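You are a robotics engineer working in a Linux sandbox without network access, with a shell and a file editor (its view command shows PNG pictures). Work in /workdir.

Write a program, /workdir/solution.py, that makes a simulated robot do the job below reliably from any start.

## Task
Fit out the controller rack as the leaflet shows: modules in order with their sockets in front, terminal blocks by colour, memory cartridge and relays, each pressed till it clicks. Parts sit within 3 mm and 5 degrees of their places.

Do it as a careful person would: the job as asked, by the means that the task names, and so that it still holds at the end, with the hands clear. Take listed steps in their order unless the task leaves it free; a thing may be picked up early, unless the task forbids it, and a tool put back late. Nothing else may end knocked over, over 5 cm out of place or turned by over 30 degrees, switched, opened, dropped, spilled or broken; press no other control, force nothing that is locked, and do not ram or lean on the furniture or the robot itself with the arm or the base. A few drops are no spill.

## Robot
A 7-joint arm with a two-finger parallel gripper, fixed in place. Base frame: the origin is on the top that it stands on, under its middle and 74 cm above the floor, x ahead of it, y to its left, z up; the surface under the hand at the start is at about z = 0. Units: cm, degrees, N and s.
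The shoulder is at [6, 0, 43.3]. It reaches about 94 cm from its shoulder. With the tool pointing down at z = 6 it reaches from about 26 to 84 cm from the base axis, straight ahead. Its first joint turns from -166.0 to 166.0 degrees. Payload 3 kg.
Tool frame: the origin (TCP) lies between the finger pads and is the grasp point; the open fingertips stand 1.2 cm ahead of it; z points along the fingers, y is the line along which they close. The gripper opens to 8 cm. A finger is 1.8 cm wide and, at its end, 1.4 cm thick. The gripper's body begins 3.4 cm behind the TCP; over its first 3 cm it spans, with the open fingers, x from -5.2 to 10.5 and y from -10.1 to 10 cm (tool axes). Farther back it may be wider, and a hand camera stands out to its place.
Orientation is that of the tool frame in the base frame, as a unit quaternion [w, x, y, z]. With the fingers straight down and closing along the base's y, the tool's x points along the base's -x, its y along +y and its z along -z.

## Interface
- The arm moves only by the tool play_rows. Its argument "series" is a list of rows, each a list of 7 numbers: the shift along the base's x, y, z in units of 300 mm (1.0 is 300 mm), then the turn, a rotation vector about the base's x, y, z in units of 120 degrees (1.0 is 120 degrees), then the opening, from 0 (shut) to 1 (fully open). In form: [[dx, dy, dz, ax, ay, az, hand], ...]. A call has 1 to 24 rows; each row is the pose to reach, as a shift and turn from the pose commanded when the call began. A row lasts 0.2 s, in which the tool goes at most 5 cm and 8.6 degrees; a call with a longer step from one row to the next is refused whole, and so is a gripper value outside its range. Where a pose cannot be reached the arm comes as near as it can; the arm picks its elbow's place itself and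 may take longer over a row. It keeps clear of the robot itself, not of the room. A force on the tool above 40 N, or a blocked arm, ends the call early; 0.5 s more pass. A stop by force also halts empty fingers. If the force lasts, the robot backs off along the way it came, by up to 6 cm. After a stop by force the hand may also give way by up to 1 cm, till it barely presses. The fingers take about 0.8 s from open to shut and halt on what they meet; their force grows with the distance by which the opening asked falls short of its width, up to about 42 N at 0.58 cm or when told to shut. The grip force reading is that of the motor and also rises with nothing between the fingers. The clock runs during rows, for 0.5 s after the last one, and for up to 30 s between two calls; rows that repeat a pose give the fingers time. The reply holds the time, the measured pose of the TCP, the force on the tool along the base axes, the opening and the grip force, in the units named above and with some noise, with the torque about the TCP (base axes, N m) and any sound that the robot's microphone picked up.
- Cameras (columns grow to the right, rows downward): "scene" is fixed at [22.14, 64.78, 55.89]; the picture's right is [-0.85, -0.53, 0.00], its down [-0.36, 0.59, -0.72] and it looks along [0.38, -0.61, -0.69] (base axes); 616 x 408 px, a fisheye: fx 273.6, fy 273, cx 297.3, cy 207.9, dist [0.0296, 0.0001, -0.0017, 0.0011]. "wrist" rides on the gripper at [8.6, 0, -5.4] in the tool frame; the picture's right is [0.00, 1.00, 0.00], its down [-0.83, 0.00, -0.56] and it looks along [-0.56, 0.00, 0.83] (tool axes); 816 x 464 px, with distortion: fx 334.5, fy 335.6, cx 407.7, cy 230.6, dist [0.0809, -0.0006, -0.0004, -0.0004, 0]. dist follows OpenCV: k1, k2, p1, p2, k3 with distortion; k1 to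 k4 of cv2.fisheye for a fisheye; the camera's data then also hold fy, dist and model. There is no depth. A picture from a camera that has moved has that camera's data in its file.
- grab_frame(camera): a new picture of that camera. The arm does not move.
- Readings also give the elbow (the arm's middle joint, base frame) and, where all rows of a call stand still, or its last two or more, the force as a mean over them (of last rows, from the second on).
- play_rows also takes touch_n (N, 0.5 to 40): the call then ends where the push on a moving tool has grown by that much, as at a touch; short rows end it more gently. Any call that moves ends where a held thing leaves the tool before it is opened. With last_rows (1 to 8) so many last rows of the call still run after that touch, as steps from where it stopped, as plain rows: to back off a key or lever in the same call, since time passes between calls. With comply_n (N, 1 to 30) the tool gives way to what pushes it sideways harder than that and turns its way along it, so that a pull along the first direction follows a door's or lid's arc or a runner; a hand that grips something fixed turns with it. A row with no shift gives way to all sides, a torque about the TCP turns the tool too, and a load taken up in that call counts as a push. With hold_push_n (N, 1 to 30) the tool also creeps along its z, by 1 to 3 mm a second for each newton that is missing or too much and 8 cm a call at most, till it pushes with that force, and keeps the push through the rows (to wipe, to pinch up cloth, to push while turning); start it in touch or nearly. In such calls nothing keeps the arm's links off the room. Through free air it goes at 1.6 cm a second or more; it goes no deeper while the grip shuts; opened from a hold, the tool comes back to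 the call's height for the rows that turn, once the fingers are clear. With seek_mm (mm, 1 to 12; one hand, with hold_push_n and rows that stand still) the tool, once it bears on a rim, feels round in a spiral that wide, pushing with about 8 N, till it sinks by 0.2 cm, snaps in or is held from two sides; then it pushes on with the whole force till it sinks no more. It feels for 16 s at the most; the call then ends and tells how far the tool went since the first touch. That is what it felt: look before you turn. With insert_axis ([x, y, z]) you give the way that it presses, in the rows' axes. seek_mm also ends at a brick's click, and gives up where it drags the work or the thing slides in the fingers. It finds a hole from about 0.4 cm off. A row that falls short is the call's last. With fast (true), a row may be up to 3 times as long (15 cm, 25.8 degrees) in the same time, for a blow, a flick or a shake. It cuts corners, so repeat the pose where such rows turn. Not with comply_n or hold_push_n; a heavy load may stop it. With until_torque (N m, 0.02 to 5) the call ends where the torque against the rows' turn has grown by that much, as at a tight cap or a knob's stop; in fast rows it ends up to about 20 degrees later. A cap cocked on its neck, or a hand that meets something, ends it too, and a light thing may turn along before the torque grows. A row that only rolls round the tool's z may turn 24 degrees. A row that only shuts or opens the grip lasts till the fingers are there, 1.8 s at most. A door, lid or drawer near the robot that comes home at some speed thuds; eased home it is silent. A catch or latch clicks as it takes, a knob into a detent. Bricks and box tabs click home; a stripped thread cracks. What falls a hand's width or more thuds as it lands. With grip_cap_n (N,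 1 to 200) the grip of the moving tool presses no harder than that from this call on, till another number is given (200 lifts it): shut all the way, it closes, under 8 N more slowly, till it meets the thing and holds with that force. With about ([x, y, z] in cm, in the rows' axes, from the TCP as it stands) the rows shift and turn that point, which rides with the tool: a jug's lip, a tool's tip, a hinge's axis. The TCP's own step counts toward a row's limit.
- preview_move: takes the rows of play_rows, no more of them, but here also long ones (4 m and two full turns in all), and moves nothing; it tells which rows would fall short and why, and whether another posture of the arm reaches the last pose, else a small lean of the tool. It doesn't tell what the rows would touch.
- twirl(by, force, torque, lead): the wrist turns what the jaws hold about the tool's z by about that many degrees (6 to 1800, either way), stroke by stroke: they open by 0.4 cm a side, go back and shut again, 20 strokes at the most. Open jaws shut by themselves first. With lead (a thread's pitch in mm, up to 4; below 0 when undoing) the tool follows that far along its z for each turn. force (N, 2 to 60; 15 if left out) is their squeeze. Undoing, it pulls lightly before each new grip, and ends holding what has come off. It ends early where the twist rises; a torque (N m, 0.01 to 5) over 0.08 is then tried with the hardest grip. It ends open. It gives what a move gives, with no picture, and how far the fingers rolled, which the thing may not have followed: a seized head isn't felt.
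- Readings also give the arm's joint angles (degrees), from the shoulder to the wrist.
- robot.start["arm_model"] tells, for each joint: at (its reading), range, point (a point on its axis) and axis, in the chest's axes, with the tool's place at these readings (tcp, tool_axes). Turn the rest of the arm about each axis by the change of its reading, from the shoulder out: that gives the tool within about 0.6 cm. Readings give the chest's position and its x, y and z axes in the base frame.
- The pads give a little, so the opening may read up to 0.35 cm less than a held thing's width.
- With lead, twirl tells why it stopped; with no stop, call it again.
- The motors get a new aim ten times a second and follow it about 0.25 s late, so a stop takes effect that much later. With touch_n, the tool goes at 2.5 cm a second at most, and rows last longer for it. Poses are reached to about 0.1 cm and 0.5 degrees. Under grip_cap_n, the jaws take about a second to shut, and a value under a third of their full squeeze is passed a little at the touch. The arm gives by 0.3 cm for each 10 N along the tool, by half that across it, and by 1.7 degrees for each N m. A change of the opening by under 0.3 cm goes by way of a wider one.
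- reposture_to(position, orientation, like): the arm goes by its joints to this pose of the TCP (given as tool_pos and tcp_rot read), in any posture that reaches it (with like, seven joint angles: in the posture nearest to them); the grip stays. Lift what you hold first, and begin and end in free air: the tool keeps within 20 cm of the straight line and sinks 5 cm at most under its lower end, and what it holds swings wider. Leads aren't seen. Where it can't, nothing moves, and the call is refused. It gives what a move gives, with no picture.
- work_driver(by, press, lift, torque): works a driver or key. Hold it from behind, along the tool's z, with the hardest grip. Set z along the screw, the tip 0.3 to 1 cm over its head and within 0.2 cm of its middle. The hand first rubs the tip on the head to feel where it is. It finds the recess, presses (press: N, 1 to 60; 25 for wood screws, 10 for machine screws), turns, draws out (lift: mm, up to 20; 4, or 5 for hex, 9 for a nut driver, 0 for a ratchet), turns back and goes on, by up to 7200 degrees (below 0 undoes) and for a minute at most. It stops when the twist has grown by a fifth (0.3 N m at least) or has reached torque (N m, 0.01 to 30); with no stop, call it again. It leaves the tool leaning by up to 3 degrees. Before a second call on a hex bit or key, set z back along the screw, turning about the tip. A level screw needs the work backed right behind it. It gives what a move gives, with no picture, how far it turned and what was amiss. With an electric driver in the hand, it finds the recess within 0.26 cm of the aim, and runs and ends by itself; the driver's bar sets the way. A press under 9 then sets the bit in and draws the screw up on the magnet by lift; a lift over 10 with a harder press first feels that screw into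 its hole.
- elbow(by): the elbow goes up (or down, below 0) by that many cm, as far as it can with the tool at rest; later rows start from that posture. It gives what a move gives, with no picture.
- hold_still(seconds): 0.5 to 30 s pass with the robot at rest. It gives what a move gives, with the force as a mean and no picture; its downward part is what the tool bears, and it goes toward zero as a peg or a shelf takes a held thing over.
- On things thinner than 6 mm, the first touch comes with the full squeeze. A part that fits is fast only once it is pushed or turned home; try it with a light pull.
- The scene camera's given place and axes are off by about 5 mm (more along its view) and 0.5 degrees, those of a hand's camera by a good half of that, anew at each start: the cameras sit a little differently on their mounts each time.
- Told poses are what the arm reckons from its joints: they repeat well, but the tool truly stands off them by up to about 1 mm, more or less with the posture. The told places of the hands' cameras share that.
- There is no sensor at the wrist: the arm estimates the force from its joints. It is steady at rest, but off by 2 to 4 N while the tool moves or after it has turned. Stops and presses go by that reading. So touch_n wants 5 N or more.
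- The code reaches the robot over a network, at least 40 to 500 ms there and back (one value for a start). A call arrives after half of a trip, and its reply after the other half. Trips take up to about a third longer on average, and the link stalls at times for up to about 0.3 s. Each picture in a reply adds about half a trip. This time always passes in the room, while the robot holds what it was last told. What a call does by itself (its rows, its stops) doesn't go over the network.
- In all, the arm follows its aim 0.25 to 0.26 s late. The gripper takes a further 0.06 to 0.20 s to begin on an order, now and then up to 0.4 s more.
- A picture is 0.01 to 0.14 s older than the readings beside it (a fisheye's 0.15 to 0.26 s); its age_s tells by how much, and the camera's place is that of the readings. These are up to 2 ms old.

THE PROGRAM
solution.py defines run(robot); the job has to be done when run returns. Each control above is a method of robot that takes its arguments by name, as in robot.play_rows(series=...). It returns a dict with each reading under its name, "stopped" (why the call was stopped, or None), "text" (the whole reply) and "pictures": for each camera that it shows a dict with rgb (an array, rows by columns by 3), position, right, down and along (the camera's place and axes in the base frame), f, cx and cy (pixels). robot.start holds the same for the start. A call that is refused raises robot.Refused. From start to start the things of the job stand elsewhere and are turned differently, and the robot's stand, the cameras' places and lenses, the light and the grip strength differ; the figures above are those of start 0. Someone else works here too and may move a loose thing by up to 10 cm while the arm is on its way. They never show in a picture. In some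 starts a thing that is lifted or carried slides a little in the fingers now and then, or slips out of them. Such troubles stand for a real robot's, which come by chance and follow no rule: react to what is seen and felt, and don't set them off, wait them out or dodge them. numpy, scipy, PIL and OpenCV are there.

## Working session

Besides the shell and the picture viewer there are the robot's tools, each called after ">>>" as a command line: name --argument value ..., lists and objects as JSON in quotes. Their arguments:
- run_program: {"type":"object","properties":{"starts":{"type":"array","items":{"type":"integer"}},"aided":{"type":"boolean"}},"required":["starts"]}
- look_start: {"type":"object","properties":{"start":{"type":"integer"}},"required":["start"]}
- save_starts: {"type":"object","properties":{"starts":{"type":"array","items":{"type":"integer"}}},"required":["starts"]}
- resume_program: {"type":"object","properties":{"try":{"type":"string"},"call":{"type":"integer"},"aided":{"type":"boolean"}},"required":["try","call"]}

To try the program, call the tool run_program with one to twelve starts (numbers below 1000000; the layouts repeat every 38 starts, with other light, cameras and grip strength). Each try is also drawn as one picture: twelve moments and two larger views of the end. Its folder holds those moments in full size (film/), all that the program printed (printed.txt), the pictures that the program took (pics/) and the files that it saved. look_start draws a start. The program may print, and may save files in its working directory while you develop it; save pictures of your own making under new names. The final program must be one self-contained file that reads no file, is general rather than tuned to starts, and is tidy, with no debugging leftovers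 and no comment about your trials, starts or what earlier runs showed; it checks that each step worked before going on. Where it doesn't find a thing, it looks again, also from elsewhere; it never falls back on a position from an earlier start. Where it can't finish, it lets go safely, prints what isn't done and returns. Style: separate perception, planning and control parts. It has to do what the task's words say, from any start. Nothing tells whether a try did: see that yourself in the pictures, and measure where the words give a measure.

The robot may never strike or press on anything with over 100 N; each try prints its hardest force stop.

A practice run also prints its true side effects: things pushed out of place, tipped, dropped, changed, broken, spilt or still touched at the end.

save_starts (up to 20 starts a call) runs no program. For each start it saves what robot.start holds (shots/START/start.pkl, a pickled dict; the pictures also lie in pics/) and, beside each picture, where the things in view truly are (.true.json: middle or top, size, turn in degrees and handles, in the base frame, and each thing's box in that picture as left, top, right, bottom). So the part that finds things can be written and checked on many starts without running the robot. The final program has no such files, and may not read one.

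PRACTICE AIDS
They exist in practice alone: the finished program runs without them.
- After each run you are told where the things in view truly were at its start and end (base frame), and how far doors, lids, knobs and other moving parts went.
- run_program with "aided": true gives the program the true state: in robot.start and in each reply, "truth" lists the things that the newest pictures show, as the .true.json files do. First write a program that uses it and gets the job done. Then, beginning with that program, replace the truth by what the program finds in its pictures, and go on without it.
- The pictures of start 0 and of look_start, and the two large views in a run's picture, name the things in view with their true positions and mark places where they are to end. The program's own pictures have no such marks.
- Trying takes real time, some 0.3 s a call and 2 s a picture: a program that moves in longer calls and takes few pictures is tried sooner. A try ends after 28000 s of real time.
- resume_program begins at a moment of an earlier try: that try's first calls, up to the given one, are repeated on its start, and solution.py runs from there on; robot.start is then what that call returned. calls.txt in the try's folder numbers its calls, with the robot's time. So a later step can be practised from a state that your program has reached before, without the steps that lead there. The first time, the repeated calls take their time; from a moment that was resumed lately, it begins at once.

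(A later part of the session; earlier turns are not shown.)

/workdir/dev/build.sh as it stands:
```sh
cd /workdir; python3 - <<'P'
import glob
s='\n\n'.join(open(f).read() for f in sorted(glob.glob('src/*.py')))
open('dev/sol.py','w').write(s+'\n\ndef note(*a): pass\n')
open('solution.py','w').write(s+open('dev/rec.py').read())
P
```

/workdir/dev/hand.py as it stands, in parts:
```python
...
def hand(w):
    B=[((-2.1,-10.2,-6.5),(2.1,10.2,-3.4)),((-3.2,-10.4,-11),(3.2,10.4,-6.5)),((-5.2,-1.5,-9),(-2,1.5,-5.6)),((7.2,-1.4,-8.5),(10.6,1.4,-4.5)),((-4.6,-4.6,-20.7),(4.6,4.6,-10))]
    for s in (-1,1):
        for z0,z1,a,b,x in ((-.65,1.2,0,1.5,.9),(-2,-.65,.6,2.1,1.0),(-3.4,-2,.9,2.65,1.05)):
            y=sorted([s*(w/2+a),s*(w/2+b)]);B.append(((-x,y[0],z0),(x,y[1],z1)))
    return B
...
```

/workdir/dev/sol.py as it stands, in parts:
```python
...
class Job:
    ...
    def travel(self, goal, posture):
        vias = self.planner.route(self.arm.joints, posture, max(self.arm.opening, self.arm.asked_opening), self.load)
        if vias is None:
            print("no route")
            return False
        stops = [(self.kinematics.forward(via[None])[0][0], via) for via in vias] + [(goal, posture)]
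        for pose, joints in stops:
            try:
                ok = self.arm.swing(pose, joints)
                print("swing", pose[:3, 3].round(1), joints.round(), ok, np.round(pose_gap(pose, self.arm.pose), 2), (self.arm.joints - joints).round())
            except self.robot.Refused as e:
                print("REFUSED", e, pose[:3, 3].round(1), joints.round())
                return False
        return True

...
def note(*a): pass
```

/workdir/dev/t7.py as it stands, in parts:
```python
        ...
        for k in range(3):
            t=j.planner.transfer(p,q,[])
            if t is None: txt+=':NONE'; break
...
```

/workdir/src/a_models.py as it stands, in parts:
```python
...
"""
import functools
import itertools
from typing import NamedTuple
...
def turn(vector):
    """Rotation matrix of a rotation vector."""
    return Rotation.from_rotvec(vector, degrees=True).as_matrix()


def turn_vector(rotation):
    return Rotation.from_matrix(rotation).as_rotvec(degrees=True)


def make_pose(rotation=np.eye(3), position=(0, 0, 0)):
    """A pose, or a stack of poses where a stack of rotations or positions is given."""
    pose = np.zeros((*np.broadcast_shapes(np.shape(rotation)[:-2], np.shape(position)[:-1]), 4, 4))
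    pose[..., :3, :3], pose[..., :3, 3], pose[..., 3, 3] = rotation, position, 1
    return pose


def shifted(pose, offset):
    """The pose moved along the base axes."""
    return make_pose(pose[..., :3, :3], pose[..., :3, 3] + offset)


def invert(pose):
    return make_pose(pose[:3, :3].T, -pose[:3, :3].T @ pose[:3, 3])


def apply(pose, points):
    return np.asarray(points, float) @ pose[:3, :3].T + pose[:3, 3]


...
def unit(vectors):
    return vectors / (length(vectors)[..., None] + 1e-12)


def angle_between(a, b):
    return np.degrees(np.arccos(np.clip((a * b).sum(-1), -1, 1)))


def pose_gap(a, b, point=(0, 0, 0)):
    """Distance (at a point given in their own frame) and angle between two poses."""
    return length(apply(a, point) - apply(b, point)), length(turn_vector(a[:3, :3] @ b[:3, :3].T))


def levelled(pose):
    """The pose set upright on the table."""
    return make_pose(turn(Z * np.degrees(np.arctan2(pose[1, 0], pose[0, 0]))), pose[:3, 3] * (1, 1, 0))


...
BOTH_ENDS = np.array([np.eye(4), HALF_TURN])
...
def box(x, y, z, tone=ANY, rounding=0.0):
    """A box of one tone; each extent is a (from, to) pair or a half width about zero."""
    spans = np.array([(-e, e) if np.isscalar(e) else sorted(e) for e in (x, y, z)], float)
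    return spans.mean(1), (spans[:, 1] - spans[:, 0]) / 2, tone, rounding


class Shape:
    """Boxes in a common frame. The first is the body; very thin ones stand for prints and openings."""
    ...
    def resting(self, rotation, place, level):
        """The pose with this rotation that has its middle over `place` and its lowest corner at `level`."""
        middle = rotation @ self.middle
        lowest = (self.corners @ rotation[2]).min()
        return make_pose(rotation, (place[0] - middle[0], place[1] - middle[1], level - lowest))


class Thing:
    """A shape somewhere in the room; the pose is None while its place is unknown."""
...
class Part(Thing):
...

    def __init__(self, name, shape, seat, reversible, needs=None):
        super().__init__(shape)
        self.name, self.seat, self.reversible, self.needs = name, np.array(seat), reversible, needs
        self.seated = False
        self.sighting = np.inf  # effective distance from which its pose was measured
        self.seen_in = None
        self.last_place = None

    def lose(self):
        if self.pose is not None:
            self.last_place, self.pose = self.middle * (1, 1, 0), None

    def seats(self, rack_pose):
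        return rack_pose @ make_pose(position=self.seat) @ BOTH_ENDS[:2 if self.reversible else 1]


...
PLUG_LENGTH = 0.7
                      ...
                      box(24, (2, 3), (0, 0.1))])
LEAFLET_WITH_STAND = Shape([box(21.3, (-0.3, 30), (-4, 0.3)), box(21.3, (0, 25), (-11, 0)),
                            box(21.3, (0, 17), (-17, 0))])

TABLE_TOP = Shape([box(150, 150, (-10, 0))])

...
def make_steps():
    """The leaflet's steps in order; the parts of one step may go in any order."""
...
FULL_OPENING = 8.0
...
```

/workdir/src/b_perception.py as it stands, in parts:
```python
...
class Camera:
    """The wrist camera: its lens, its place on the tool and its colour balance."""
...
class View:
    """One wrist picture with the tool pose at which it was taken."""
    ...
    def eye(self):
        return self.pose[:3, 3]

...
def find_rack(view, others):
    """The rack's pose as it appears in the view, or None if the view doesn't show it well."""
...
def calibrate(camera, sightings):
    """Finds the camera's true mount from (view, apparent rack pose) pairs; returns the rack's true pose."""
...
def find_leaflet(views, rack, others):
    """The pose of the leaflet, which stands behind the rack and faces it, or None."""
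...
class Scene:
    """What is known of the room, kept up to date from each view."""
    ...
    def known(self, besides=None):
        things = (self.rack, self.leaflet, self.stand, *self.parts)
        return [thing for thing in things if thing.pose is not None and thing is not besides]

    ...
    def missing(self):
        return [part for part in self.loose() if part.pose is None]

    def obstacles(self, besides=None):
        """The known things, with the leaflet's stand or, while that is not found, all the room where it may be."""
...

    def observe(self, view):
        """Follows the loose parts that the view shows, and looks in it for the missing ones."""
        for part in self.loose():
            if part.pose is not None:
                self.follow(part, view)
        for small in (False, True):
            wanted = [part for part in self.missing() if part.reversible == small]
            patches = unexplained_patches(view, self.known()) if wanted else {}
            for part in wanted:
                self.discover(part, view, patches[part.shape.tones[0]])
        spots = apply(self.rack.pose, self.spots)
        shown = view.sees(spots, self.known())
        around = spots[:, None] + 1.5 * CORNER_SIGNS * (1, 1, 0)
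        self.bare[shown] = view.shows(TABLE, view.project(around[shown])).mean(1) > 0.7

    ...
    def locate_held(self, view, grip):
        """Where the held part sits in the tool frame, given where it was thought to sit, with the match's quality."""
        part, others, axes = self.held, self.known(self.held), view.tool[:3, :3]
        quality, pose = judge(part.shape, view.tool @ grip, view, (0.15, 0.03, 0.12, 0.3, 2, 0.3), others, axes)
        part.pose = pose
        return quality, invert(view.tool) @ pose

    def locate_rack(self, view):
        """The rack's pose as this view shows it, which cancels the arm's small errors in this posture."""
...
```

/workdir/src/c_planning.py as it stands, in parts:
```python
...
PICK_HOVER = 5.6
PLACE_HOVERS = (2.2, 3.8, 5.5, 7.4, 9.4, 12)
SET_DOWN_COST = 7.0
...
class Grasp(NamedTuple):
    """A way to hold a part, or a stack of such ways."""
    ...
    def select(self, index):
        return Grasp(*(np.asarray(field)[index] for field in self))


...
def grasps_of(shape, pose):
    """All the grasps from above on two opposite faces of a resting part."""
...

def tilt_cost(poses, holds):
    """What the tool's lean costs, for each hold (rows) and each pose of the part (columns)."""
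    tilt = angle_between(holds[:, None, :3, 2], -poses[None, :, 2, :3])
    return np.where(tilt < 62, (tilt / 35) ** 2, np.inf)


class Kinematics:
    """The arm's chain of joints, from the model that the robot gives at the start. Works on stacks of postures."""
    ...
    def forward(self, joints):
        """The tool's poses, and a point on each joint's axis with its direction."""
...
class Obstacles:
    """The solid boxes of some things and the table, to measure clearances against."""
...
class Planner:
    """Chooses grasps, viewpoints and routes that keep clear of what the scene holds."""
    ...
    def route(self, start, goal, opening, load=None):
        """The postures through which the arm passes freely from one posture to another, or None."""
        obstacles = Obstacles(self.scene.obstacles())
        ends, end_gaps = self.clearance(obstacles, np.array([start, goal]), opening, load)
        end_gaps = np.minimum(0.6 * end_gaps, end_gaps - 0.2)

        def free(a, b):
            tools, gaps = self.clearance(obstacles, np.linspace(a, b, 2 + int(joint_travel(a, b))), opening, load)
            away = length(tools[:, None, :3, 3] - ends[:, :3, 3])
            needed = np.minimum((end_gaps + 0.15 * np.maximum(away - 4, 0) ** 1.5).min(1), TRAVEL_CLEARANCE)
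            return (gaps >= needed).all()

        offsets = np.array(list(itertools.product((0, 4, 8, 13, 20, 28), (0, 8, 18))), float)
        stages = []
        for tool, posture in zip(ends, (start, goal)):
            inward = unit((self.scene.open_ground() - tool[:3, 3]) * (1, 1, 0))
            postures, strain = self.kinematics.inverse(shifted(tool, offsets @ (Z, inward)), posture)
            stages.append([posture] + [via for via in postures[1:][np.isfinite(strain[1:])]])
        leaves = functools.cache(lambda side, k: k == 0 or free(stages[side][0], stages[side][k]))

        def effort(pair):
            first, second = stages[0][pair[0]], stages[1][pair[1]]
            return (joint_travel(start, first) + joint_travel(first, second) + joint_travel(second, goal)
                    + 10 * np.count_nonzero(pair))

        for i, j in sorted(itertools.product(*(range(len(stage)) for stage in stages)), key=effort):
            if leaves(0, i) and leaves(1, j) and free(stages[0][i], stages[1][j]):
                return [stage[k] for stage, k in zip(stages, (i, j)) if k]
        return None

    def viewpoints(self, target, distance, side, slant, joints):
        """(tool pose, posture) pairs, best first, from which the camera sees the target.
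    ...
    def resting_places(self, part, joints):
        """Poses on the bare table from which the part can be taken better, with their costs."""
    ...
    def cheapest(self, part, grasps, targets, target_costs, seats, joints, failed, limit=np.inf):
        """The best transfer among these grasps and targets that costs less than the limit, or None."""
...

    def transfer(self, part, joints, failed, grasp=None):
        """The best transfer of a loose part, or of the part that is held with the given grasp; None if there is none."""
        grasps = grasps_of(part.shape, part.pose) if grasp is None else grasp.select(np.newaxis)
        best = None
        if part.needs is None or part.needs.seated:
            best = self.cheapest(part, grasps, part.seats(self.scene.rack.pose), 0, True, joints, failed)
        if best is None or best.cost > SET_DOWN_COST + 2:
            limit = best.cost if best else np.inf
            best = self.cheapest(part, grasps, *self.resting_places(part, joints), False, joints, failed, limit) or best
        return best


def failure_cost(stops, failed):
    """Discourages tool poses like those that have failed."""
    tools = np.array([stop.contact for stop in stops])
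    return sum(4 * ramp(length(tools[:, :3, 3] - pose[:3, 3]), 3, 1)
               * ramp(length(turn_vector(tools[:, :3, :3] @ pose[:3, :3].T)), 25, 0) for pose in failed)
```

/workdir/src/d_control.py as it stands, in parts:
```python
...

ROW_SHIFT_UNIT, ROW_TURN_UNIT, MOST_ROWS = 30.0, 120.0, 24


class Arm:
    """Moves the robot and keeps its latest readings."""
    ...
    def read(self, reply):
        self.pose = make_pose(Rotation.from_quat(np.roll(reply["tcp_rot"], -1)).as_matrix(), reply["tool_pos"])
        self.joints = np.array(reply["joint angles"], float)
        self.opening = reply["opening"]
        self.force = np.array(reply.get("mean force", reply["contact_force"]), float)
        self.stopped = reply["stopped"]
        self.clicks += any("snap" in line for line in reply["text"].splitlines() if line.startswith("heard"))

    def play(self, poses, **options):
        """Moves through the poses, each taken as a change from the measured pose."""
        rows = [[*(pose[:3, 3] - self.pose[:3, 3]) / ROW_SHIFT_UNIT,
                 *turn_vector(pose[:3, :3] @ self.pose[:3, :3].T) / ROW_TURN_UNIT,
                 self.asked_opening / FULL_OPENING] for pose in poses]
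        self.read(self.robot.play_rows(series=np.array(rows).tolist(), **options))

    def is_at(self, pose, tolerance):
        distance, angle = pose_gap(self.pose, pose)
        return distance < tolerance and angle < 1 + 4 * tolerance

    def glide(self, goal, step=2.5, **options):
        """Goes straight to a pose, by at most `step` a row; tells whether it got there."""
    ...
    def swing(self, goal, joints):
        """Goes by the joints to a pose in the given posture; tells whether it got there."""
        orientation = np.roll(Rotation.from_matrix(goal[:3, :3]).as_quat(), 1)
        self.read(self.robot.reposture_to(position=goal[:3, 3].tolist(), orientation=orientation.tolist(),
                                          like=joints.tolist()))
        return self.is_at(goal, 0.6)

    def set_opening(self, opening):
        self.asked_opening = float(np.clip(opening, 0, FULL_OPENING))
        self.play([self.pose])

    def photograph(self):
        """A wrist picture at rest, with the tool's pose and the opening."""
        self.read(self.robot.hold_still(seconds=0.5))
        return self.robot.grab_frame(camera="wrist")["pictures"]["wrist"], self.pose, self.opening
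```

View /workdir/v/a.png

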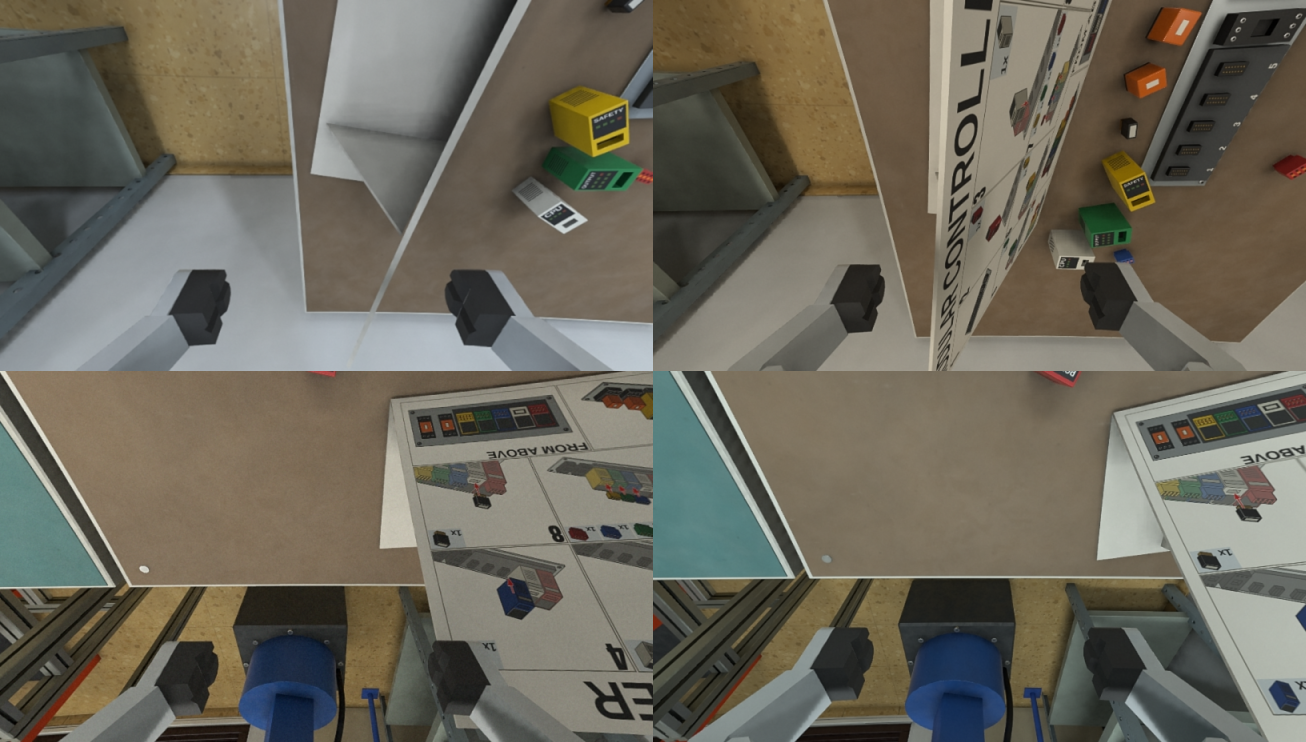

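```bash
cd /workdir; python3 - <<'EOF'
s=open('src/a_models.py').read()
i=s.index("LEAFLET_WITH_STAND =");j=s.index("TABLE_TOP =")
s=s[:i]+'''LEAFLET_WITH_STAND = Shape([box(21.4, (-0.3, 30.3), (-1, 0.5)), box(16, (0, 25), (-11, 0)), box(16, (0, 17), (-17, 0))])

'''+s[j:]
s=s.replace("import functools\n","import copy\nimport functools\n")
s=s.replace('''    def __init__(self, name, shape, seat, reversible, needs=None):
        super().__init__(shape)
        self.name, self.seat, self.reversible, self.needs = name, np.array(seat), reversible, needs
''','''    def __init__(self, name, shape, seat, reversible, needs=None):
        super().__init__(shape)
        self.name, self.seat, self.reversible, self.needs = name, np.array(seat), reversible, needs
        self.click_force = 6 if reversible else 17  # about what it takes, in N
''')
open('src/a_models.py','w').write(s)

s=open('src/b_perception.py').read()
s=s.replace('''    def observe(self, view):''','''    def with_all_seated_but(self, last):
        """A copy of the scene as it will be when only that part is left."""
        future = copy.copy(self)
        future.parts = [copy.copy(part) for part in self.parts if part is not last]
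        for part in future.parts:
            part.pose = part.seats(self.rack.pose)[0]
        return future

    def observe(self, view):''')
open('src/b_perception.py','w').write(s)

s=open('src/c_planning.py').read()
i=s.index("    def transfer(self");j=s.index("def failure_cost")
s=s[:i]+'''    def transfer(self, part, grasps, may_seat, joints, failed):
        """The best transfer of the part with one of the grasps, or None."""
        best = self.cheapest(part, grasps, part.seats(self.scene.rack.pose), 0, True, joints, failed) if may_seat else None
        if best is None or best.cost > SET_DOWN_COST + 2:
            limit = best.cost if best else np.inf
            best = self.cheapest(part, grasps, *self.resting_places(part, joints), False, joints, failed, limit) or best
        return best

    def fetch(self, part, may_seat, joints, failed):
        """The best transfer of a loose part, or None."""
        grasps = grasps_of(part.shape, part.pose)
        return (self.transfer(part, grasps, may_seat, joints, failed)
                or self.transfer(part, skewed(grasps), False, joints, failed))

    def will_be_hemmed_in(self, part, joints):
        """Whether the other parts, once seated, would leave no good way to take this one."""
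        later = Planner(self.kinematics, self.scene.with_all_seated_but(part))
        grasps = grasps_of(part.shape, part.pose)
        plan = later.transfer(part, grasps, True, joints, [])
        if plan and plan.cost < 2 * SET_DOWN_COST:
            return False
        now = self.transfer(part, grasps, False, joints, [])
        return now is not None and (plan is None or now.cost < plan.cost - 3)


'''+s[j:]
s=s.replace('''def tilt_cost(''','''def skewed(grasps):
    """Variants of the plainer grasps that meet the part's faces a little askew."""
    plain = grasps.select(grasps.cost < 1.4)
    skews = make_pose(turn([12 * X, -12 * X, 18 * Z, -18 * Z]))
    holds = (plain.hold[:, None] @ skews).reshape(-1, 4, 4)
    openings = np.minimum(plain.opening + 1, FULL_OPENING)
    return Grasp(holds, *(np.repeat(field, len(skews)) for field in (plain.width, openings, plain.cost)))


def tilt_cost(''')
open('src/c_planning.py','w').write(s)

s=open('src/d_control.py').read()
s=s.replace('''    def photograph(self):''','''    def holds(self, width):
        return abs(self.opening - width) < 0.45

    def align(self, goal):
        """Goes to a pose nearby and takes out what error is left."""
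        for _ in range(3):
            distance, angle = pose_gap(self.pose, goal)
            if distance < 0.03 and angle < 0.3:
                break
            if not self.glide(goal, step=1.5):
                return False
        return True

    def press_home(self, goal, force):
        """Lowers the held part to its seat and pushes, harder step by step, till it clicks; tells whether it did."""
        clicks, idle = self.clicks, self.force[2]
        self.glide(goal, step=0.2, touch_n=force + 4)
        note("   down", self.pose[:3, 3] - goal[:3, 3], self.force - idle * Z, self.clicks - clicks)
        for push in (force, force + 5, force + 10):
            if self.clicks > clicks or self.pose[2, 3] - goal[2, 3] > PLUG_LENGTH - 0.15 + 0.01 * (force - 6):
                break
            depth = max(push - (self.force[2] - idle), 3) / ARM_STIFFNESS
            self.play([shifted(self.pose, -share * depth * Z) for share in (1 / 3, 2 / 3, 1)])
            note("   push", self.pose[:3, 3] - goal[:3, 3], self.force - idle * Z, self.clicks - clicks)
        clicked = self.clicks > clicks
        if clicked and self.force[2] - idle > 4:
            self.play([shifted(self.pose, (self.force[2] - idle - 2) / ARM_STIFFNESS * Z)])
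            note("   ease", self.pose[:3, 3] - goal[:3, 3], self.force - idle * Z)
        return clicked

    def photograph(self):''')
s=s.replace('''MOST_ROWS = 30.0, 120.0, 24
''','''MOST_ROWS = 30.0, 120.0, 24
ARM_STIFFNESS = 24.0  # N per cm, downward
TOUCH = 7.0  # N
''')
open('src/d_control.py','w').write(s)
EOF
cat > src/e_job.py <<'EOF'
# ======================================================================================
# The job
# ======================================================================================

# Views of the rack from all sides: the place looked at (rack frame), the distance, the camera's side and its slant.
SURVEY = (((0, 7, 0), 46, Y, 3), ((9, 1, 0), 30, Y + X / 2, 12), ((0, 0, 0), 24, X, 22), ((-8, 2, 0), 29, -Y, 18),
          ((0, 0, 0), 20, -Y - X / 2, 28))


class Job:
    """Takes the parts one by one to their seats, checking each step by sight, touch and sound."""

    def __init__(self, robot):
        self.robot, self.arm = robot, Arm(robot)
        self.steps = make_steps()
        self.camera = Camera(robot.start["pictures"]["wrist"], self.arm.pose, self.arm.opening)
        self.scene = Scene(self.camera, [part for step in self.steps for part in step])
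        self.kinematics = Kinematics(robot.start)
        self.planner = Planner(self.kinematics, self.scene)
        self.grasp = None  # of the held part
        self.failed = []  # tool poses that did not work out for the part at hand

    def travel(self, goal, posture):
        arm, held = self.arm, self.scene.held
        load = Thing(held.shape, invert(self.grasp.hold)) if held else None
        vias = self.planner.route(arm.joints, posture, arm.opening, load)
        if vias is None:
            note("no route")
            return False
        for pose, joints in [(self.kinematics.forward(via[None])[0][0], via) for via in vias] + [(goal, posture)]:
            try:
                if not arm.swing(pose, joints):
                    note("swing short", pose[:3, 3], arm.pose[:3, 3], joints, arm.joints)
                    return False
            except self.robot.Refused:
                note("refused", arm.pose[:3, 3], pose[:3, 3], joints.round())
                count = 2 + int(abs(joints - arm.joints).max() / 20)
                for step in [*self.kinematics.forward(np.linspace(arm.joints, joints, count))[0][1:-1], pose]:
                    if not arm.glide(step):
                        return False
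        return True

    def look(self):
        view = View(self.camera, *self.arm.photograph())
        note("look", len(LOG), self.arm.pose[:3, 3])
        return view

    def look_at(self, target, distance, side, slant):
        if self.arm.asked_opening < FULL_OPENING and self.arm.pose[2, 3] > 12:
            self.arm.set_opening(FULL_OPENING)
        for tool, posture in self.planner.viewpoints(target, distance, side, slant, self.arm.joints):
            if self.travel(tool, posture):
                if self.arm.asked_opening < FULL_OPENING:
                    self.arm.set_opening(FULL_OPENING)
                return self.look()
        return None

    def survey(self):
        """Finds the rack, the leaflet and the parts, and calibrates the camera; tells whether it could."""
        scene, views, sightings = self.scene, [], []

        def add(view):
            pose = find_rack(view, scene.known(scene.rack)) if view else None
            views.extend([view] if view else [])
            if pose is not None:
                sightings.append((view, pose))
                scene.rack.pose = levelled(pose)

        add(View(self.camera, self.robot.start["pictures"]["wrist"], self.arm.pose, self.arm.opening))
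        for azimuth in (35, 70, 0, -35, 105, -70):
            if not sightings:
                outward = turn(Z * azimuth) @ X
                add(self.look_at(52 * outward, 52, -outward, 12))
        if not sightings:
            return False
        for count, (place, distance, side, slant) in enumerate(2 * SURVEY):
            if count < len(SURVEY) or len(sightings) < 4:
                rack = scene.rack.pose @ BOTH_ENDS[count // len(SURVEY)]
                add(self.look_at(apply(rack, place), distance, rack[:3, :3] @ side, slant))
                if scene.leaflet.pose is None:
                    scene.leaflet.pose = find_leaflet(views, scene.rack, scene.known())
        scene.rack.pose = calibrate(self.camera, sightings)
        scene.leaflet.pose = find_leaflet(views, scene.rack, scene.known(scene.leaflet))
        note("rack", len(sightings), scene.rack.pose[:3, 3], "leaflet", None if scene.leaflet.pose is None else scene.leaflet.pose[:3, 3])
        for view in views:
            scene.observe(view)
        return True

    def find(self, parts, thorough):
        """Looks round till the parts are all located, first where they were last seen; tells whether they are."""
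        rack = self.scene.rack.pose
        looks = [(part.last_place, distance, side) for part in parts if part.last_place is not None
                 for distance, side in ((30, -Y), (38, Y))]
        looks += [(apply(rack, (x, y, 0)), 36, side) for x, y, side in ((-20, 4, -Y), (20, 4, -Y), (22, -6, -X))]
        if thorough:
            looks += [(apply(rack, (x, y, 0)), 30, side)
                      for y, side in ((-14, -Y), (12, Y)) for x in (-34, -12, 12, 34)]
        for target, distance, side in looks:
            if any(part.pose is None for part in parts):
                view = self.look_at(target, distance, rack[:3, :3] @ side, 18)
                if view:
                    self.scene.observe(view)
        return all(part.pose is not None for part in parts)

    def hover_over(self, part, may_seat):
        """Brings the open hand over the part and sees it from there; returns the transfer to carry out, or None."""
        arm, scene, view = self.arm, self.scene, None
        for _ in range(8):
            strays = [other for other in scene.missing() if other.last_place is not None]
            if strays or part.pose is None:
                self.find(strays, thorough=False)
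                if not self.find([part], thorough=True):
                    return None
                for other in scene.missing():
                    other.last_place = None
                view = None
            plan = self.planner.fetch(part, may_seat, arm.joints, self.failed)
            if plan is None:
                return None
            note("plan", part.name, "%.1f" % plan.cost, plan.seats, plan.grasp.hold[:3, 3], plan.grasp.hold[:3, 1], plan.grasp.hold[:3, 2], plan.grasp.opening, plan.pick.posture.round())
            distance, angle = pose_gap(arm.pose, plan.pick.hover)
            near = view is not None and distance < 2.5 and angle < 18
            if near or plan.grasp.opening < arm.asked_opening:
                arm.set_opening(plan.grasp.opening)
            if near and arm.align(plan.pick.hover):
                return plan
            view = None
            if self.travel(plan.pick.hover, plan.pick.posture):
                arm.set_opening(plan.grasp.opening)
                view = self.look()
                scene.observe(view)
                if part.seen_in is not view:
                    note("not confirmed", part.name)
                    part.lose()
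            else:
                self.failed.append(plan.pick.contact)
        return None

    def pick_up(self, part, plan):
        """Goes down from the hover, grips the part and lifts it; tells whether it is held."""
        arm = self.arm
        if arm.glide(plan.pick.contact, step=0.45, touch_n=TOUCH):
            note("   at", arm.pose[:3, 3] - plan.pick.contact[:3, 3])
            arm.set_opening(0)
            note("   grip", arm.opening, plan.grasp.width, arm.pose[:3, 3] - plan.pick.contact[:3, 3], arm.force)
            if arm.holds(plan.grasp.width):
                hold = plan.grasp.hold @ invert(plan.pick.contact) @ arm.pose
                self.scene.held, self.grasp = part, plan.grasp._replace(hold=squared(part.shape, hold))
                part.lose()
            else:
                arm.set_opening(plan.grasp.opening)
        if not self.scene.held:
            self.failed.append(plan.pick.contact)
        arm.glide(plan.pick.hover, step=1.2)
        return self.still_held()

    def still_held(self):
        """Checks the grip; a part that has slipped out is to be looked for under the hand."""
        part = self.scene.held
        if part and not self.arm.holds(self.grasp.width):
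            note("SLIPPED", part.name, self.arm.pose[:3, 3], self.arm.opening)
            part.pose, self.scene.held = self.arm.pose, None
            part.lose()
        return self.scene.held is not None

    def look_in_hand(self):
        """Measures how the part sits in the fingers; returns the view, or None if the part is gone."""
        view = self.look()
        if not self.still_held():
            return None
        quality, grip = self.scene.locate_held(view, invert(self.grasp.hold))
        change = grip @ self.grasp.hold
        note("  in hand %.2f" % quality, change[:3, 3], turn_vector(change[:3, :3]))
        self.grasp = self.grasp._replace(hold=invert(grip))
        self.scene.observe(view)
        return view

    def deliver(self, part, may_seat):
        """Brings the held part to its seat, or sets it down on the table if it can't be seated as it is held."""
        for attempt in range(6):
            part.pose = self.arm.pose @ invert(self.grasp.hold)
            plan = self.planner.transfer(part, self.grasp.select(np.newaxis), may_seat and attempt < 3, self.arm.joints, self.failed)
            if plan is None:
                break
            note("deliver", part.name, "%.1f" % plan.cost, plan.seats, plan.place.hover[:3, 3], plan.place.posture.round())
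            if self.travel(plan.place.hover, plan.place.posture):
                (self.insert if plan.seats else self.set_down)(part, plan)
            else:
                self.failed.append(plan.place.contact)
            if not self.still_held():
                return
        raise Stuck(f"found no way to put down the {part.name}")

    def insert(self, part, plan):
        arm, scene = self.arm, self.scene
        in_rack = invert(scene.rack.pose) @ plan.target
        top = plan.place.hover[2, 3] - plan.place.contact[2, 3]
        for height in (top, 1.6) if top > 4 else (top,):
            view = self.look_in_hand()
            if view is None:
                return
            goal = scene.locate_rack(view) @ in_rack @ self.grasp.hold
            if not (arm.align(shifted(goal, height * Z)) and arm.glide(shifted(goal, 1.6 * Z), step=0.5, touch_n=TOUCH)):
                break
        else:
            arm.align(shifted(goal, 1.1 * Z))
            if arm.press_home(goal, part.click_force):
                part.seated = True
                self.release(part, plan.target)
        arm.glide(shifted(arm.pose, (plan.place.hover[2, 3] + 1 - arm.pose[2, 3]) * Z), step=1.5)

    def set_down(self, part, plan):
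        arm = self.arm
        if self.look_in_hand() is None:
            return
        goal = plan.target @ self.grasp.hold
        arm.glide(shifted(goal, PLACE_HOVERS[0] * Z))
        arm.glide(goal, step=0.25, touch_n=TOUCH)
        note("   set", arm.pose[:3, 3] - goal[:3, 3], arm.force)
        if self.still_held() and arm.is_at(goal, 0.5):
            self.release(part, part.shape.resting(nearest_rest(plan.target[:3, :3]), apply(plan.target, part.shape.middle), 0))
        arm.glide(shifted(arm.pose, PICK_HOVER * Z), step=1.5)

    def release(self, part, pose):
        self.arm.set_opening(self.grasp.opening)
        part.pose, part.sighting, self.scene.held = pose, np.inf, None

    def move(self, part, may_seat):
        """One transfer of the part; tells whether there was a way to try."""
        plan = self.hover_over(part, may_seat)
        if plan and self.pick_up(part, plan):
            self.deliver(part, plan.seats)
        return plan is not None

    def fit(self, part):
        self.failed = []
        for _ in range(8):
            if part.seated or not self.move(part, may_seat=True):
                break

    def carry_out(self):
        scene = self.scene
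        if not self.survey():
            raise Stuck("did not find the rack")
        self.find(scene.parts, thorough=False)
        for part in scene.parts:
            if part.reversible and part.pose is not None and self.planner.will_be_hemmed_in(part, self.arm.joints):
                note("hemmed in", part.name)
                self.move(part, may_seat=False)
        for step in self.steps:
            for part in 2 * step:
                self.fit(part)
            if not all(part.seated for part in step):
                break
        self.look_at(scene.rack.middle, 34, -scene.rack.pose[:3, 1], 25)


class Stuck(Exception):
    """The job can't go on."""


def run(robot):
    job = Job(robot)
    try:
        job.carry_out()
    except Stuck as reason:
        print(f"Stopped: {reason}.")
    left = [part.name for part in job.scene.parts if not part.seated]
    print(f"Not fitted: {', '.join(left)}." if left else "All parts are fitted.")
EOF
python3 - <<'EOF'
s=open('/workdir/src/c_planning.py').read()
s=s.replace('''def tilt_cost(''','''def squared(shape, hold):
    """The hold once the shut pads have centred the part and turned it flat against them."""
    line = hold[:3, 1]
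    face = np.eye(3)[abs(line).argmax()] * np.sign(line[abs(line).argmax()])
    rotation = turn(unit(np.cross(line, face)) * angle_between(line, face)) @ hold[:3, :3]
    return make_pose(rotation, np.where(face, shape.middle, hold[:3, 3]))


def tilt_cost(''')
s=s.replace('''        obstacles = Obstacles(self.scene.obstacles())
        ends,''','''        obstacles = Obstacles(self.scene.obstacles(self.scene.held))
        ends,''')
open('/workdir/src/c_planning.py','w').write(s)
s=open('/workdir/src/a_models.py').read()
s+='''

def nearest_rest(rotation):
    """The nearest rotation that has one of its axes upright."""
    axis = rotation[:, abs(rotation[2]).argmax()]
    up = axis * np.sign(axis[2])
    return turn(unit(np.cross(up, Z)) * angle_between(up, Z)) @ rotation
'''
open('/workdir/src/a_models.py','w').write(s)
s=open('/workdir/src/d_control.py').read()
s=s.replace('''        self.asked_opening = float(np.clip(opening, 0, FULL_OPENING))
        self.play([self.pose])
''','''        if opening != self.asked_opening:
            self.asked_opening = opening
            self.play([self.pose])
''')
open('/workdir/src/d_control.py','w').write(s)
EOF
sed -i 's/def note(\*a): pass/LOG=[]\\ndef note(*a): pass/' dev/build.sh; sh dev/build.sh
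sed -i 's/j.planner.transfer(p,q,\[\])/j.planner.fetch(p,True,q,[])/' dev/t7.py; python3 dev/t7.py 0 5 16 24
```

```text
0 4s pro:NONE rel:S9x/t8 rel:6y/t0
5 4s pow:5x/t24 NOROUTE01 ? yel:S15x/t40 mem:S10x/t16 rel:S9x/t8
16 5s pro:S9x/t0 saf:S9x/t8 gre:S9x/t0 mem:S9x/t0 rel:S9x/t8
24 3s mem:S10x/t16
```

>>> run_program --starts '[0,7]'

```text
start 0: the program ran to its end; ended at 88 s after 46 calls; force stops 0; side effects: none; picture: runs/009_start0/film.png
truly, at the start (base frame, cm): power supply module middle [33.7, 21.7, 3.1], turned -116.0 degrees; processor module middle [41.8, 75.9, 3.1], turned -126.0 degrees; input module middle [30.3, 32.1, 3.1], turned -104.0 degrees; output module middle [28.8, 71.0, 3.1], turned -108.0 degrees; safety module middle [33.6, 63.7, 3.1], turned -68.0 degrees; red terminal block middle [14.9, 63.6, 1.3], turned -77.0 degrees; blue terminal block middle [10.3, 70.3, 1.3], turned -64.0 degrees; green terminal block middle [9.7, 40.3, 1.3], turned -76.0 degrees; yellow terminal block middle [15.5, 34.2, 1.3], turned -70.0 degrees; memory cartridge middle [33.1, 54.8, 1.4], turned 14.0 degrees; relay middle [31.6, 45.9, 2.1], turned -95.0 degrees; relay middle [36.4, 43.8, 2.1], turned -101.0 degrees
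truly, at the end (base frame, cm): power supply module middle [24.0, 60.4, 4.5], turned -90.0 degrees; processor module middle [41.8, 75.9, 3.1], turned -126.0 degrees; input module middle [30.3, 32.1, 3.1], turned -104.0 degrees; output module middle [28.8, 71.0, 3.1], turned -108.0 degrees; safety module middle [33.6, 63.7, 3.1], turned -68.0 degrees; red terminal block middle [14.9, 63.6, 1.3], turned -77.0 degrees; blue terminal block middle [10.3, 70.3, 1.3], turned -64.0 degrees; green terminal block middle [9.7, 40.3, 1.3], turned -76.0 degrees; yellow terminal block middle [15.5, 34.2, 1.3], turned -70.0 degrees; memory cartridge middle [33.1, 54.8, 1.4], turned 14.0 degrees; relay middle [31.6, 45.9, 2.1], turned -95.0 degrees; relay middle [36.4, 43.8, 2.1], turned -101.0 degrees; leaflet middle [53.8, 46.0, 13.3], turned -81.0 degrees
Not fitted: processor module, input module, output module, safety module, red terminal block, blue terminal block, green terminal block, yellow terminal block, memory cartridge, relay K1, relay K2.

start 7: the program ran to its end; ended at 3203 s after 2646 calls; force stops 0; side effects: none; picture: runs/009_start7/film.png
truly, at the start (base frame, cm): power supply module middle [39.8, -10.0, 3.1], turned -153.0 degrees; processor module middle [80.2, 28.3, 3.1], turned -121.0 degrees; input module middle [48.0, -6.5, 3.1], turned -113.0 degrees; output module middle [71.5, 27.1, 3.1], turned -118.0 degrees; safety module middle [69.7, 20.0, 3.1], turned 37.0 degrees; red terminal block middle [58.3, 32.9, 1.3], turned -137.0 degrees; blue terminal block middle [60.3, 39.7, 1.3], turned -142.0 degrees; green terminal block middle [46.9, 4.3, 1.3], turned -111.0 degrees; yellow terminal block middle [42.7, -0.3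, 1.3], turned -125.0 degrees; memory cartridge middle [60.9, 12.5, 1.4], turned 100.0 degrees; relay middle [51.1, 8.0, 2.1], turned -139.0 degrees; relay middle [54.6, 4.0, 2.1], turned 72.0 degrees
truly, at the end (base frame, cm): power supply module middle [59.7, 25.8, 4.5], turned -135.0 degrees; processor module middle [57.3, 23.4, 4.5], turned -135.0 degrees; input module middle [54.9, 21.0, 4.5], turned -135.0 degrees; output module middle [52.5, 18.6, 4.5], turned -135.0 degrees; safety module middle [50.1, 16.2, 4.5], turned -135.0 degrees; red terminal block middle [58.6, 27.0, 8.2], turned -135.0 degrees; blue terminal block middle [53.8, 22.1, 8.2], turned 45.0 degrees; green terminal block middle [51.4, 19.7, 8.2], turned -135.0 degrees; yellow terminal block middle [49.0, 17.4, 8.2], turned -135.0 degrees; memory cartridge middle [56.2, 24.5, 8.3], turned -135.0 degrees; relay middle [41.7, 33.3, 2.1], turned -135.0 degrees; relay middle [48.0, 43.8, 2.1], turned 90.0 degrees; leaflet middle [79.4, 4.8, 13.3], turned -136.0 degrees
Not fitted: relay K1, relay K2.
```

```bash
cd /workdir; grep -v '^record\|^look' runs/009_start7/debug.txt | cut -c1-170 | head -150; tail -1 runs/009_start7/debug.txt
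```

```text
rack 6 [52.32 18.4   0.01] leaflet [72.67 11.76  0.53]
plan power supply module 0.7 True [-0.04 -0.01  5.2 ] [ 0. -1.  0.] [ 0.14  0.   -0.99] 6.8100000000000005 [ -4.  21. -10. 156.  -9.  10. -31.]
plan power supply module 0.5 True [-0.04 -0.01  5.2 ] [ 0. -1.  0.] [ 0.14  0.   -0.99] 6.8100000000000005 [ -4.  21. -10. 156.  -9.  10. -32.]
   at [-0.03  0.02 -0.02]
   grip 5.79 5.8100000000000005 [-0.02  0.01 -0.01] [-1.86  1.01  3.01]
deliver power supply module 0.4 True [59.68 25.79  8.8 ] [ 26.  44.  -0. 107.  -4.  36. -16.]
  in hand 1.73 [-0.04  0.    0.04] [0.05 0.02 0.02]
  rack 0.96 [-0.01  0.02 -0.02]
   down [-0.03 -0.    0.44] [-0.1  0.4  8.8] 0
   push [-0.01 -0.    0.26] [-1.7 -0.4 14. ] 0
   [39 play_rows: heard: snap]
   push [-0.01  0.01 -0.03] [-2.3  0.7 12.4] 1
   ease [-0.02  0.01 -0.03] [1.1 2.8 3.8]
plan processor module 4.5 True [ 0.04 -0.01  6.1 ] [ 0. -1. -0.] [-0.14  0.   -0.99] 6.8100000000000005 [ 19.  67.   0.  60.   6.  47. -44.]
plan processor module 4.7 True [ 0.04 -0.01  6.1 ] [ 0. -1. -0.] [-0.14  0.   -0.99] 6.8100000000000005 [ 19.  67.   0.  60.   6.  47. -44.]
   at [ 0.04 -0.03  0.02]
   grip 5.79 5.8100000000000005 [ 0.04 -0.02  0.02] [ 1.11 -0.44  0.24]
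deliver processor module 1.3 True [57.24 23.34 14.93] [ 23.  29.   2. 128.   7.  15. -28.]
  in hand 1.81 [-0.01  0.    0.04] [-0.04  0.12  0.08]
  rack 0.95 [-0.02  0.01 -0.02]
  in hand 1.72 [ 0.  0. -0.] [ 0.02 -0.02  0.04]
  rack 0.96 [-0.    0.02 -0.01]
   down [-0.    0.01  0.44] [-1.6 -2.9  8.7] 0
   push [-0.    0.01  0.26] [-3.4 -2.9 13.7] 0
   [71 play_rows: heard: snap]
   push [ 0.03  0.01 -0.03] [-2.4 -2.7 15.2] 1
   ease [ 0.02  0.   -0.03] [ 2.7 -1.1  3.5]
plan input module 0.3 True [ 0.   -0.01  5.2 ] [ 0. -1.  0.] [ 0.  0. -1.] 6.8100000000000005 [ -9.  25.  -0. 148.  -0.   7. -76.]
plan input module 0.3 True [ 0.   -0.01  5.2 ] [ 0. -1.  0.] [ 0.  0. -1.] 6.8100000000000005 [ -9.  25.  -0. 148.  -0.   7. -76.]
   at [ 0.04  0.   -0.02]
   grip 5.79 5.8100000000000005 [ 0.04  0.   -0.02] [-1.41 -0.35  0.76]
deliver input module 0.3 True [54.87 20.97 13.99] [ 23.  28.   0. 130.   0.  22. -22.]
  in hand 1.81 [-0.06 -0.    0.03] [ 0.07 -0.05  0.05]
  rack 0.95 [ 0.01 -0.01 -0.02]
  in hand 1.81 [ 0.  0. -0.] [-0.    0.02 -0.03]
  rack 0.96 [-0.02  0.01 -0.01]
   down [0.02 0.02 0.38] [-1.2 -1.1 10.1] 0
   push [0.04 0.02 0.28] [-2.7 -1.9 14.5] 0
   [100 play_rows: heard: snap]
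   push [ 0.06  0.02 -0.05] [-3.4 -2.4 15.4] 1
   ease [ 0.05  0.01 -0.05] [ 0.9 -0.3  2.4]
plan output module 0.3 True [ 0.   -0.01  5.2 ] [ 0. -1.  0.] [ 0.  0. -1.] 6.8100000000000005 [ 22.  55.  -0.  84.  -0.  41. -39.]
plan output module 0.3 True [ 0.   -0.01  5.2 ] [ 0. -1.  0.] [ 0.  0. -1.] 6.8100000000000005 [ 22.  55.  -0.  84.  -0.  41. -40.]
   at [-0.03  0.09  0.  ]
   grip 5.79 5.8100000000000005 [-0.02  0.05 -0.03] [ 2.66  0.84 -2.16]
deliver output module 0.3 True [52.48 18.57 13.98] [ 22.  25.  -0. 136.  -0.  19. -23.]
  in hand 1.86 [-0.06  0.    0.06] [ 0.04  0.11 -0.03]
  rack 0.95 [-0.03  0.02  0.  ]
  in hand 1.80 [ 0.  0. -0.] [-0.02  0.   -0.04]
  rack 0.89 [-0.    0.02 -0.01]
   down [-0.01  0.03  0.41] [-0.9 -0.1  7.9] 0
   push [0.01 0.04 0.24] [-3.2 -1.2 14.3] 0
   [132 play_rows: heard: snap]
   push [ 0.    0.04 -0.04] [-3.1 -1.3 13.4] 1
   ease [ 0.    0.03 -0.04] [1.5 0.8 2. ]
plan safety module 1.3 True [ 0.04 -0.01  5.8 ] [ 0. -1. -0.] [-0.14  0.   -0.99] 6.8100000000000005 [  18.   52.   -0.   87.   -3.   49. -196.]
plan safety module 1.2 True [ 0.04 -0.01  5.8 ] [ 0. -1. -0.] [-0.14  0.   -0.99] 6.8100000000000005 [  18.   52.   -0.   87.   -3.   49. -197.]
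   at [ 0.   -0.    0.05]
   grip 5.76 5.8100000000000005 [0.   0.01 0.07] [-2.23 -0.5   0.08]
deliver safety module 0.7 True [50.02 16.11 14.68] [ 11.  21.   8. 146.   6.   5. -32.]
  in hand 1.84 [-0.01  0.    0.01] [0.18 0.1  0.  ]
  rack 0.95 [-0.03  0.    0.  ]
  in hand 1.82 [-0.  0.  0.] [0.01 0.01 0.07]
  rack 0.86 [-0.03  0.03 -0.04]
   down [-0.   -0.01  0.37] [-2.   0.2 12.3] 0
   push [0.02 0.   0.31] [-3.1 -0.3 15.2] 0
   [164 play_rows: heard: snap]
   push [ 0.02  0.03 -0.  ] [-2.7  0.3 15.4] 1
   ease [ 0.01  0.03 -0.  ] [1.3 1.3 1.5]
plan red terminal block 2.3 True [0.08 0.   2.39] [ 0. -1. -0.] [-0.28  0.   -0.96] 2.5 [  33.   54.   -0.   88.   -3.   54. -188.]
plan red terminal block 1.8 True [0.08 0.   2.39] [ 0. -1. -0.] [-0.28  0.   -0.96] 2.5 [  33.   54.   -0.   88.   -3.   54. -188.]
   at [ 0.03 -0.07 -0.01]
   grip 1.43 1.5 [ 0.04 -0.06 -0.02] [ 0.97  1.73 -1.5 ]
deliver red terminal block 1.4 True [58.58 26.94 11.58] [  28.   43.   -0.  103.   -6.   50. -193.]
  in hand 1.32 [-0.03  0.01  0.07] [-0.03  1.92  0.07]
  rack 0.87 [-0.01 -0.   -0.04]
   down [0. 0. 0.] [-0.9 -0.2  0.4] 0
   [191 play_rows: heard: snap]
   push [ 0.04  0.05 -0.09] [0.2 0.3 3.1] 1
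plan blue terminal block 1.2 True [0.  0.  2.4] [ 0. -1.  0.] [ 0.  0. -1.] 2.5 [  36.   53.   -0.   93.   -0.   34. -182.]
plan blue terminal block 1.2 True [0.  0.  2.4] [ 0. -1.  0.] [ 0.  0. -1.] 2.5 [  36.   53.   -0.   93.   -0.   34. -182.]
   at [-0.1  -0.02 -0.05]
   grip 1.43 1.5 [-0.11 -0.01 -0.05] [ 1.84 -1.43  1.68]
deliver blue terminal block 1.2 True [53.8  22.15 11.56] [ 25.  32.   0. 130.   0.  19. -20.]
  in hand 1.26 [ 0.11 -0.01 -0.01] [ 0.05 -1.24 -0.08]
  rack 0.93 [-0.04 -0.01 -0.05]
   [215 play_rows: stopped in row 6: the force on the tool changed by as much as was asked; the commanded pose now lies on the row's line, as far along as the tool got]
   down [-0.01  0.01  0.39] [ 0.4 -1.7 -1.3] 0
   push [-0.02 -0.02  0.16] [-0.4 -1.5  0.1] 0
   [217 play_rows: heard: snap]
   push [-0.01 -0.03 -0.03] [-1.8 -2.4  7.3] 1
   ease [-0.01 -0.04 -0.03] [-0.6 -2.1  3. ]
plan green terminal block 1.0 True [0.  0.  2.4] [0. 1. 0.] [ 0.  0. -1.] 2.5 [  6.  29.  -0. 149.   0.   2. -64.]
plan green terminal block 1.0 True [0.  0.  2.4] [0. 1. 0.] [ 0.  0. -1.] 2.5 [  6.  29.  -0. 149.   0.   2. -63.]
   at [-0.02 -0.01  0.04]
   grip 1.43 1.5 [-0.02 -0.02  0.03] [-0.83 -1.32  0.19]
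deliver green terminal block 1.0 True [51.31 19.65 13.24] [ 23.  26.  -0. 137.  -0.  18. -22.]
  in hand 1.57 [ 0.    0.   -0.03] [-0.04 -0.92  0.09]
  rack 0.94 [-0.02  0.01 -0.04]
   down [-0.02  0.02  0.09] [ 0.4 -2.4 -0.3] 0
   [243 play_rows: heard: snap]
   push [ 0.01  0.01 -0.03] [-0.1 -1.9  2.4] 1
plan yellow terminal block 1.0 True [0.  0.  2.4] [0. 1. 0.] [ 0.  0. -1.] 2.5 [ -1.  28.  -0. 156.  -0.  -3. -56.]
plan yellow terminal block 1.0 True [0.  0.  2.4] [0. 1. 0.] [ 0.  0. -1.] 2.5 [ -1.  28.  -0. 156.  -0.  -3. -56.]
   at [ 0.01  0.01 -0.03]
   grip 1.43 1.5 [ 0.01  0.01 -0.03] [-0.57  0.34 -0.82]
deliver yellow terminal block 1.0 True [48.94 17.28 13.18] [ 22.  23.   0. 143.   0.  14. -23.]
  in hand 1.59 [ 0.09 -0.   -0.04] [ 0.   -2.23  0.04]
  rack 0.93 [-0.03  0.02 -0.01]
   down [0.   0.03 0.09] [ 0.9  0.6 -0.3] 0
   [262 play_rows: heard: snap]
   push [0.06 0.04 0.01] [1.  0.7 3.9] 1
plan memory cartridge 2.0 True [-0.04  0.    2.6 ] [0. 1. 0.] [ 0.14  0.   -0.99] 2.2 [ -22.   64.    0.   68.    4.   55. -157.]
not confirmed memory cartridge
plan memory cartridge 2.6 True [-0.08  0.    2.59] [ 0. -1.  0.] [ 0.28  0.   -0.96] 2.2 [  7.  41.   3. 118.  34.  25.  59.]
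plan memory cartridge 2.2 True [-0.08  0.    2.59] [ 0. -1.  0.] [ 0.28  0.   -0.96] 2.2 [  7.  41.   3. 118.  34.  25.  59.]
   at [ 0.02 -0.08  0.01]
   grip 1.12 1.2 [ 0.02 -0.08 -0.02] [0.05 0.14 1.21]
deliver memory cartridge 1.3 True [56.25 24.6  13.28] [ 28.  37.  -0. 111.  -6.  48. -13.]
  in hand 1.55 [ 0.   -0.    0.01] [-0.06 -0.55  0.04]
  rack 0.88 [-0.05  0.02 -0.06]
   [304 play_rows: stopped in row 6: the force on the tool changed by as much as was asked; the commanded pose now lies on the row's line, as far along as the tool got]
   down [-0.    0.04  0.63] [-2.1 -0.6  1.6] 0
deliver memory cartridge 1.1 True [56.25 24.61 13.28] [ 28.  37.  -0. 111.  -6.  49. -13.]
  in hand 1.55 [ 0. -0. -0.] [-0.03  0.01  0.02]
  rack 0.89 [-0.07  0.03 -0.07]
   [315 play_rows: stopped in row 7: the force on the tool changed by as much as was asked; the commanded pose now lies on the row's line, as far along as the tool got]
   down [-0.    0.02  0.61] [ 0.  -1.   5.6] 0
deliver memory cartridge 1.1 True [56.25 24.61 13.28] [ 28.  37.  -0. 111.  -7.  49. -13.]
  in hand 1.56 [ 0. -0. -0.] [0.01 0.09 0.  ]
  rack 0.85 [-0.07  0.02 -0.07]
   [327 play_rows: stopped in row 6: the force on the tool changed by as much as was asked; the commanded pose now lies on the row's line, as far along as the tool got]
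   down [-0.    0.02  0.63] [-0.6 -1.4  3. ] 0
deliver memory cartridge 8.7 False [43.94 35.49  4.77] [ 43.  45.  -0. 115.  -1.  38.  -1.]
  in hand 1.50 [-0.05 -0.    0.02] [ 0.1  -1.49 -0.03]
   set [0.01 0.04 0.1 ] [-0.2 -2.3 -0.3]
plan memory cartridge 0.6 True [0.  0.  2.3] [ 0. -1.  0.] [ 0.  0. -1.] 2.2 [ 43.  37.  -0. 129.   0.  14.  -2.]
plan memory cartridge 0.5 True [0.  0.  2.3] [ 0. -1.  0.] [ 0.  0. -1.] 2.2 [ 43.  37.  -0. 129.   0.  14.  -2.]
   at [ 0.01  0.   -0.01]
   grip 1.12 1.2 [ 0.01  0.   -0.01] [-0.89 -0.2  -0.99]
deliver memory cartridge 0.5 True [56.14 24.49 13.  ] [ 26.  33.  -0. 124.  -0.  24. -19.]
  in hand 1.60 [-0.05 -0.   -0.01] [ 0.02 -0.58 -0.01]
  rack 0.92 [-0.07  0.02 -0.07]
   [355 play_rows: stopped in row 6: the force on the tool changed by as much as was asked; the commanded pose now lies on the row's line, as far along as the tool got]
   down [0.04 0.05 0.6 ] [-2.2  0.4  1.6] 0
deliver memory cartridge 0.5 True [56.1  24.46 12.99] [ 26.  33.  -0. 123.  -0.  25. -19.]
  in hand 1.56 [ 0.  0. -0.] [ 0.   -0.04 -0.01]
  rack 0.94 [-0.06 -0.01 -0.05]
   down [-0.   -0.01  0.29] [-0.5  1.2  5.5] 0
   [367 play_rows: heard: snap]
real 3552 cpu 74 calls 2646
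```

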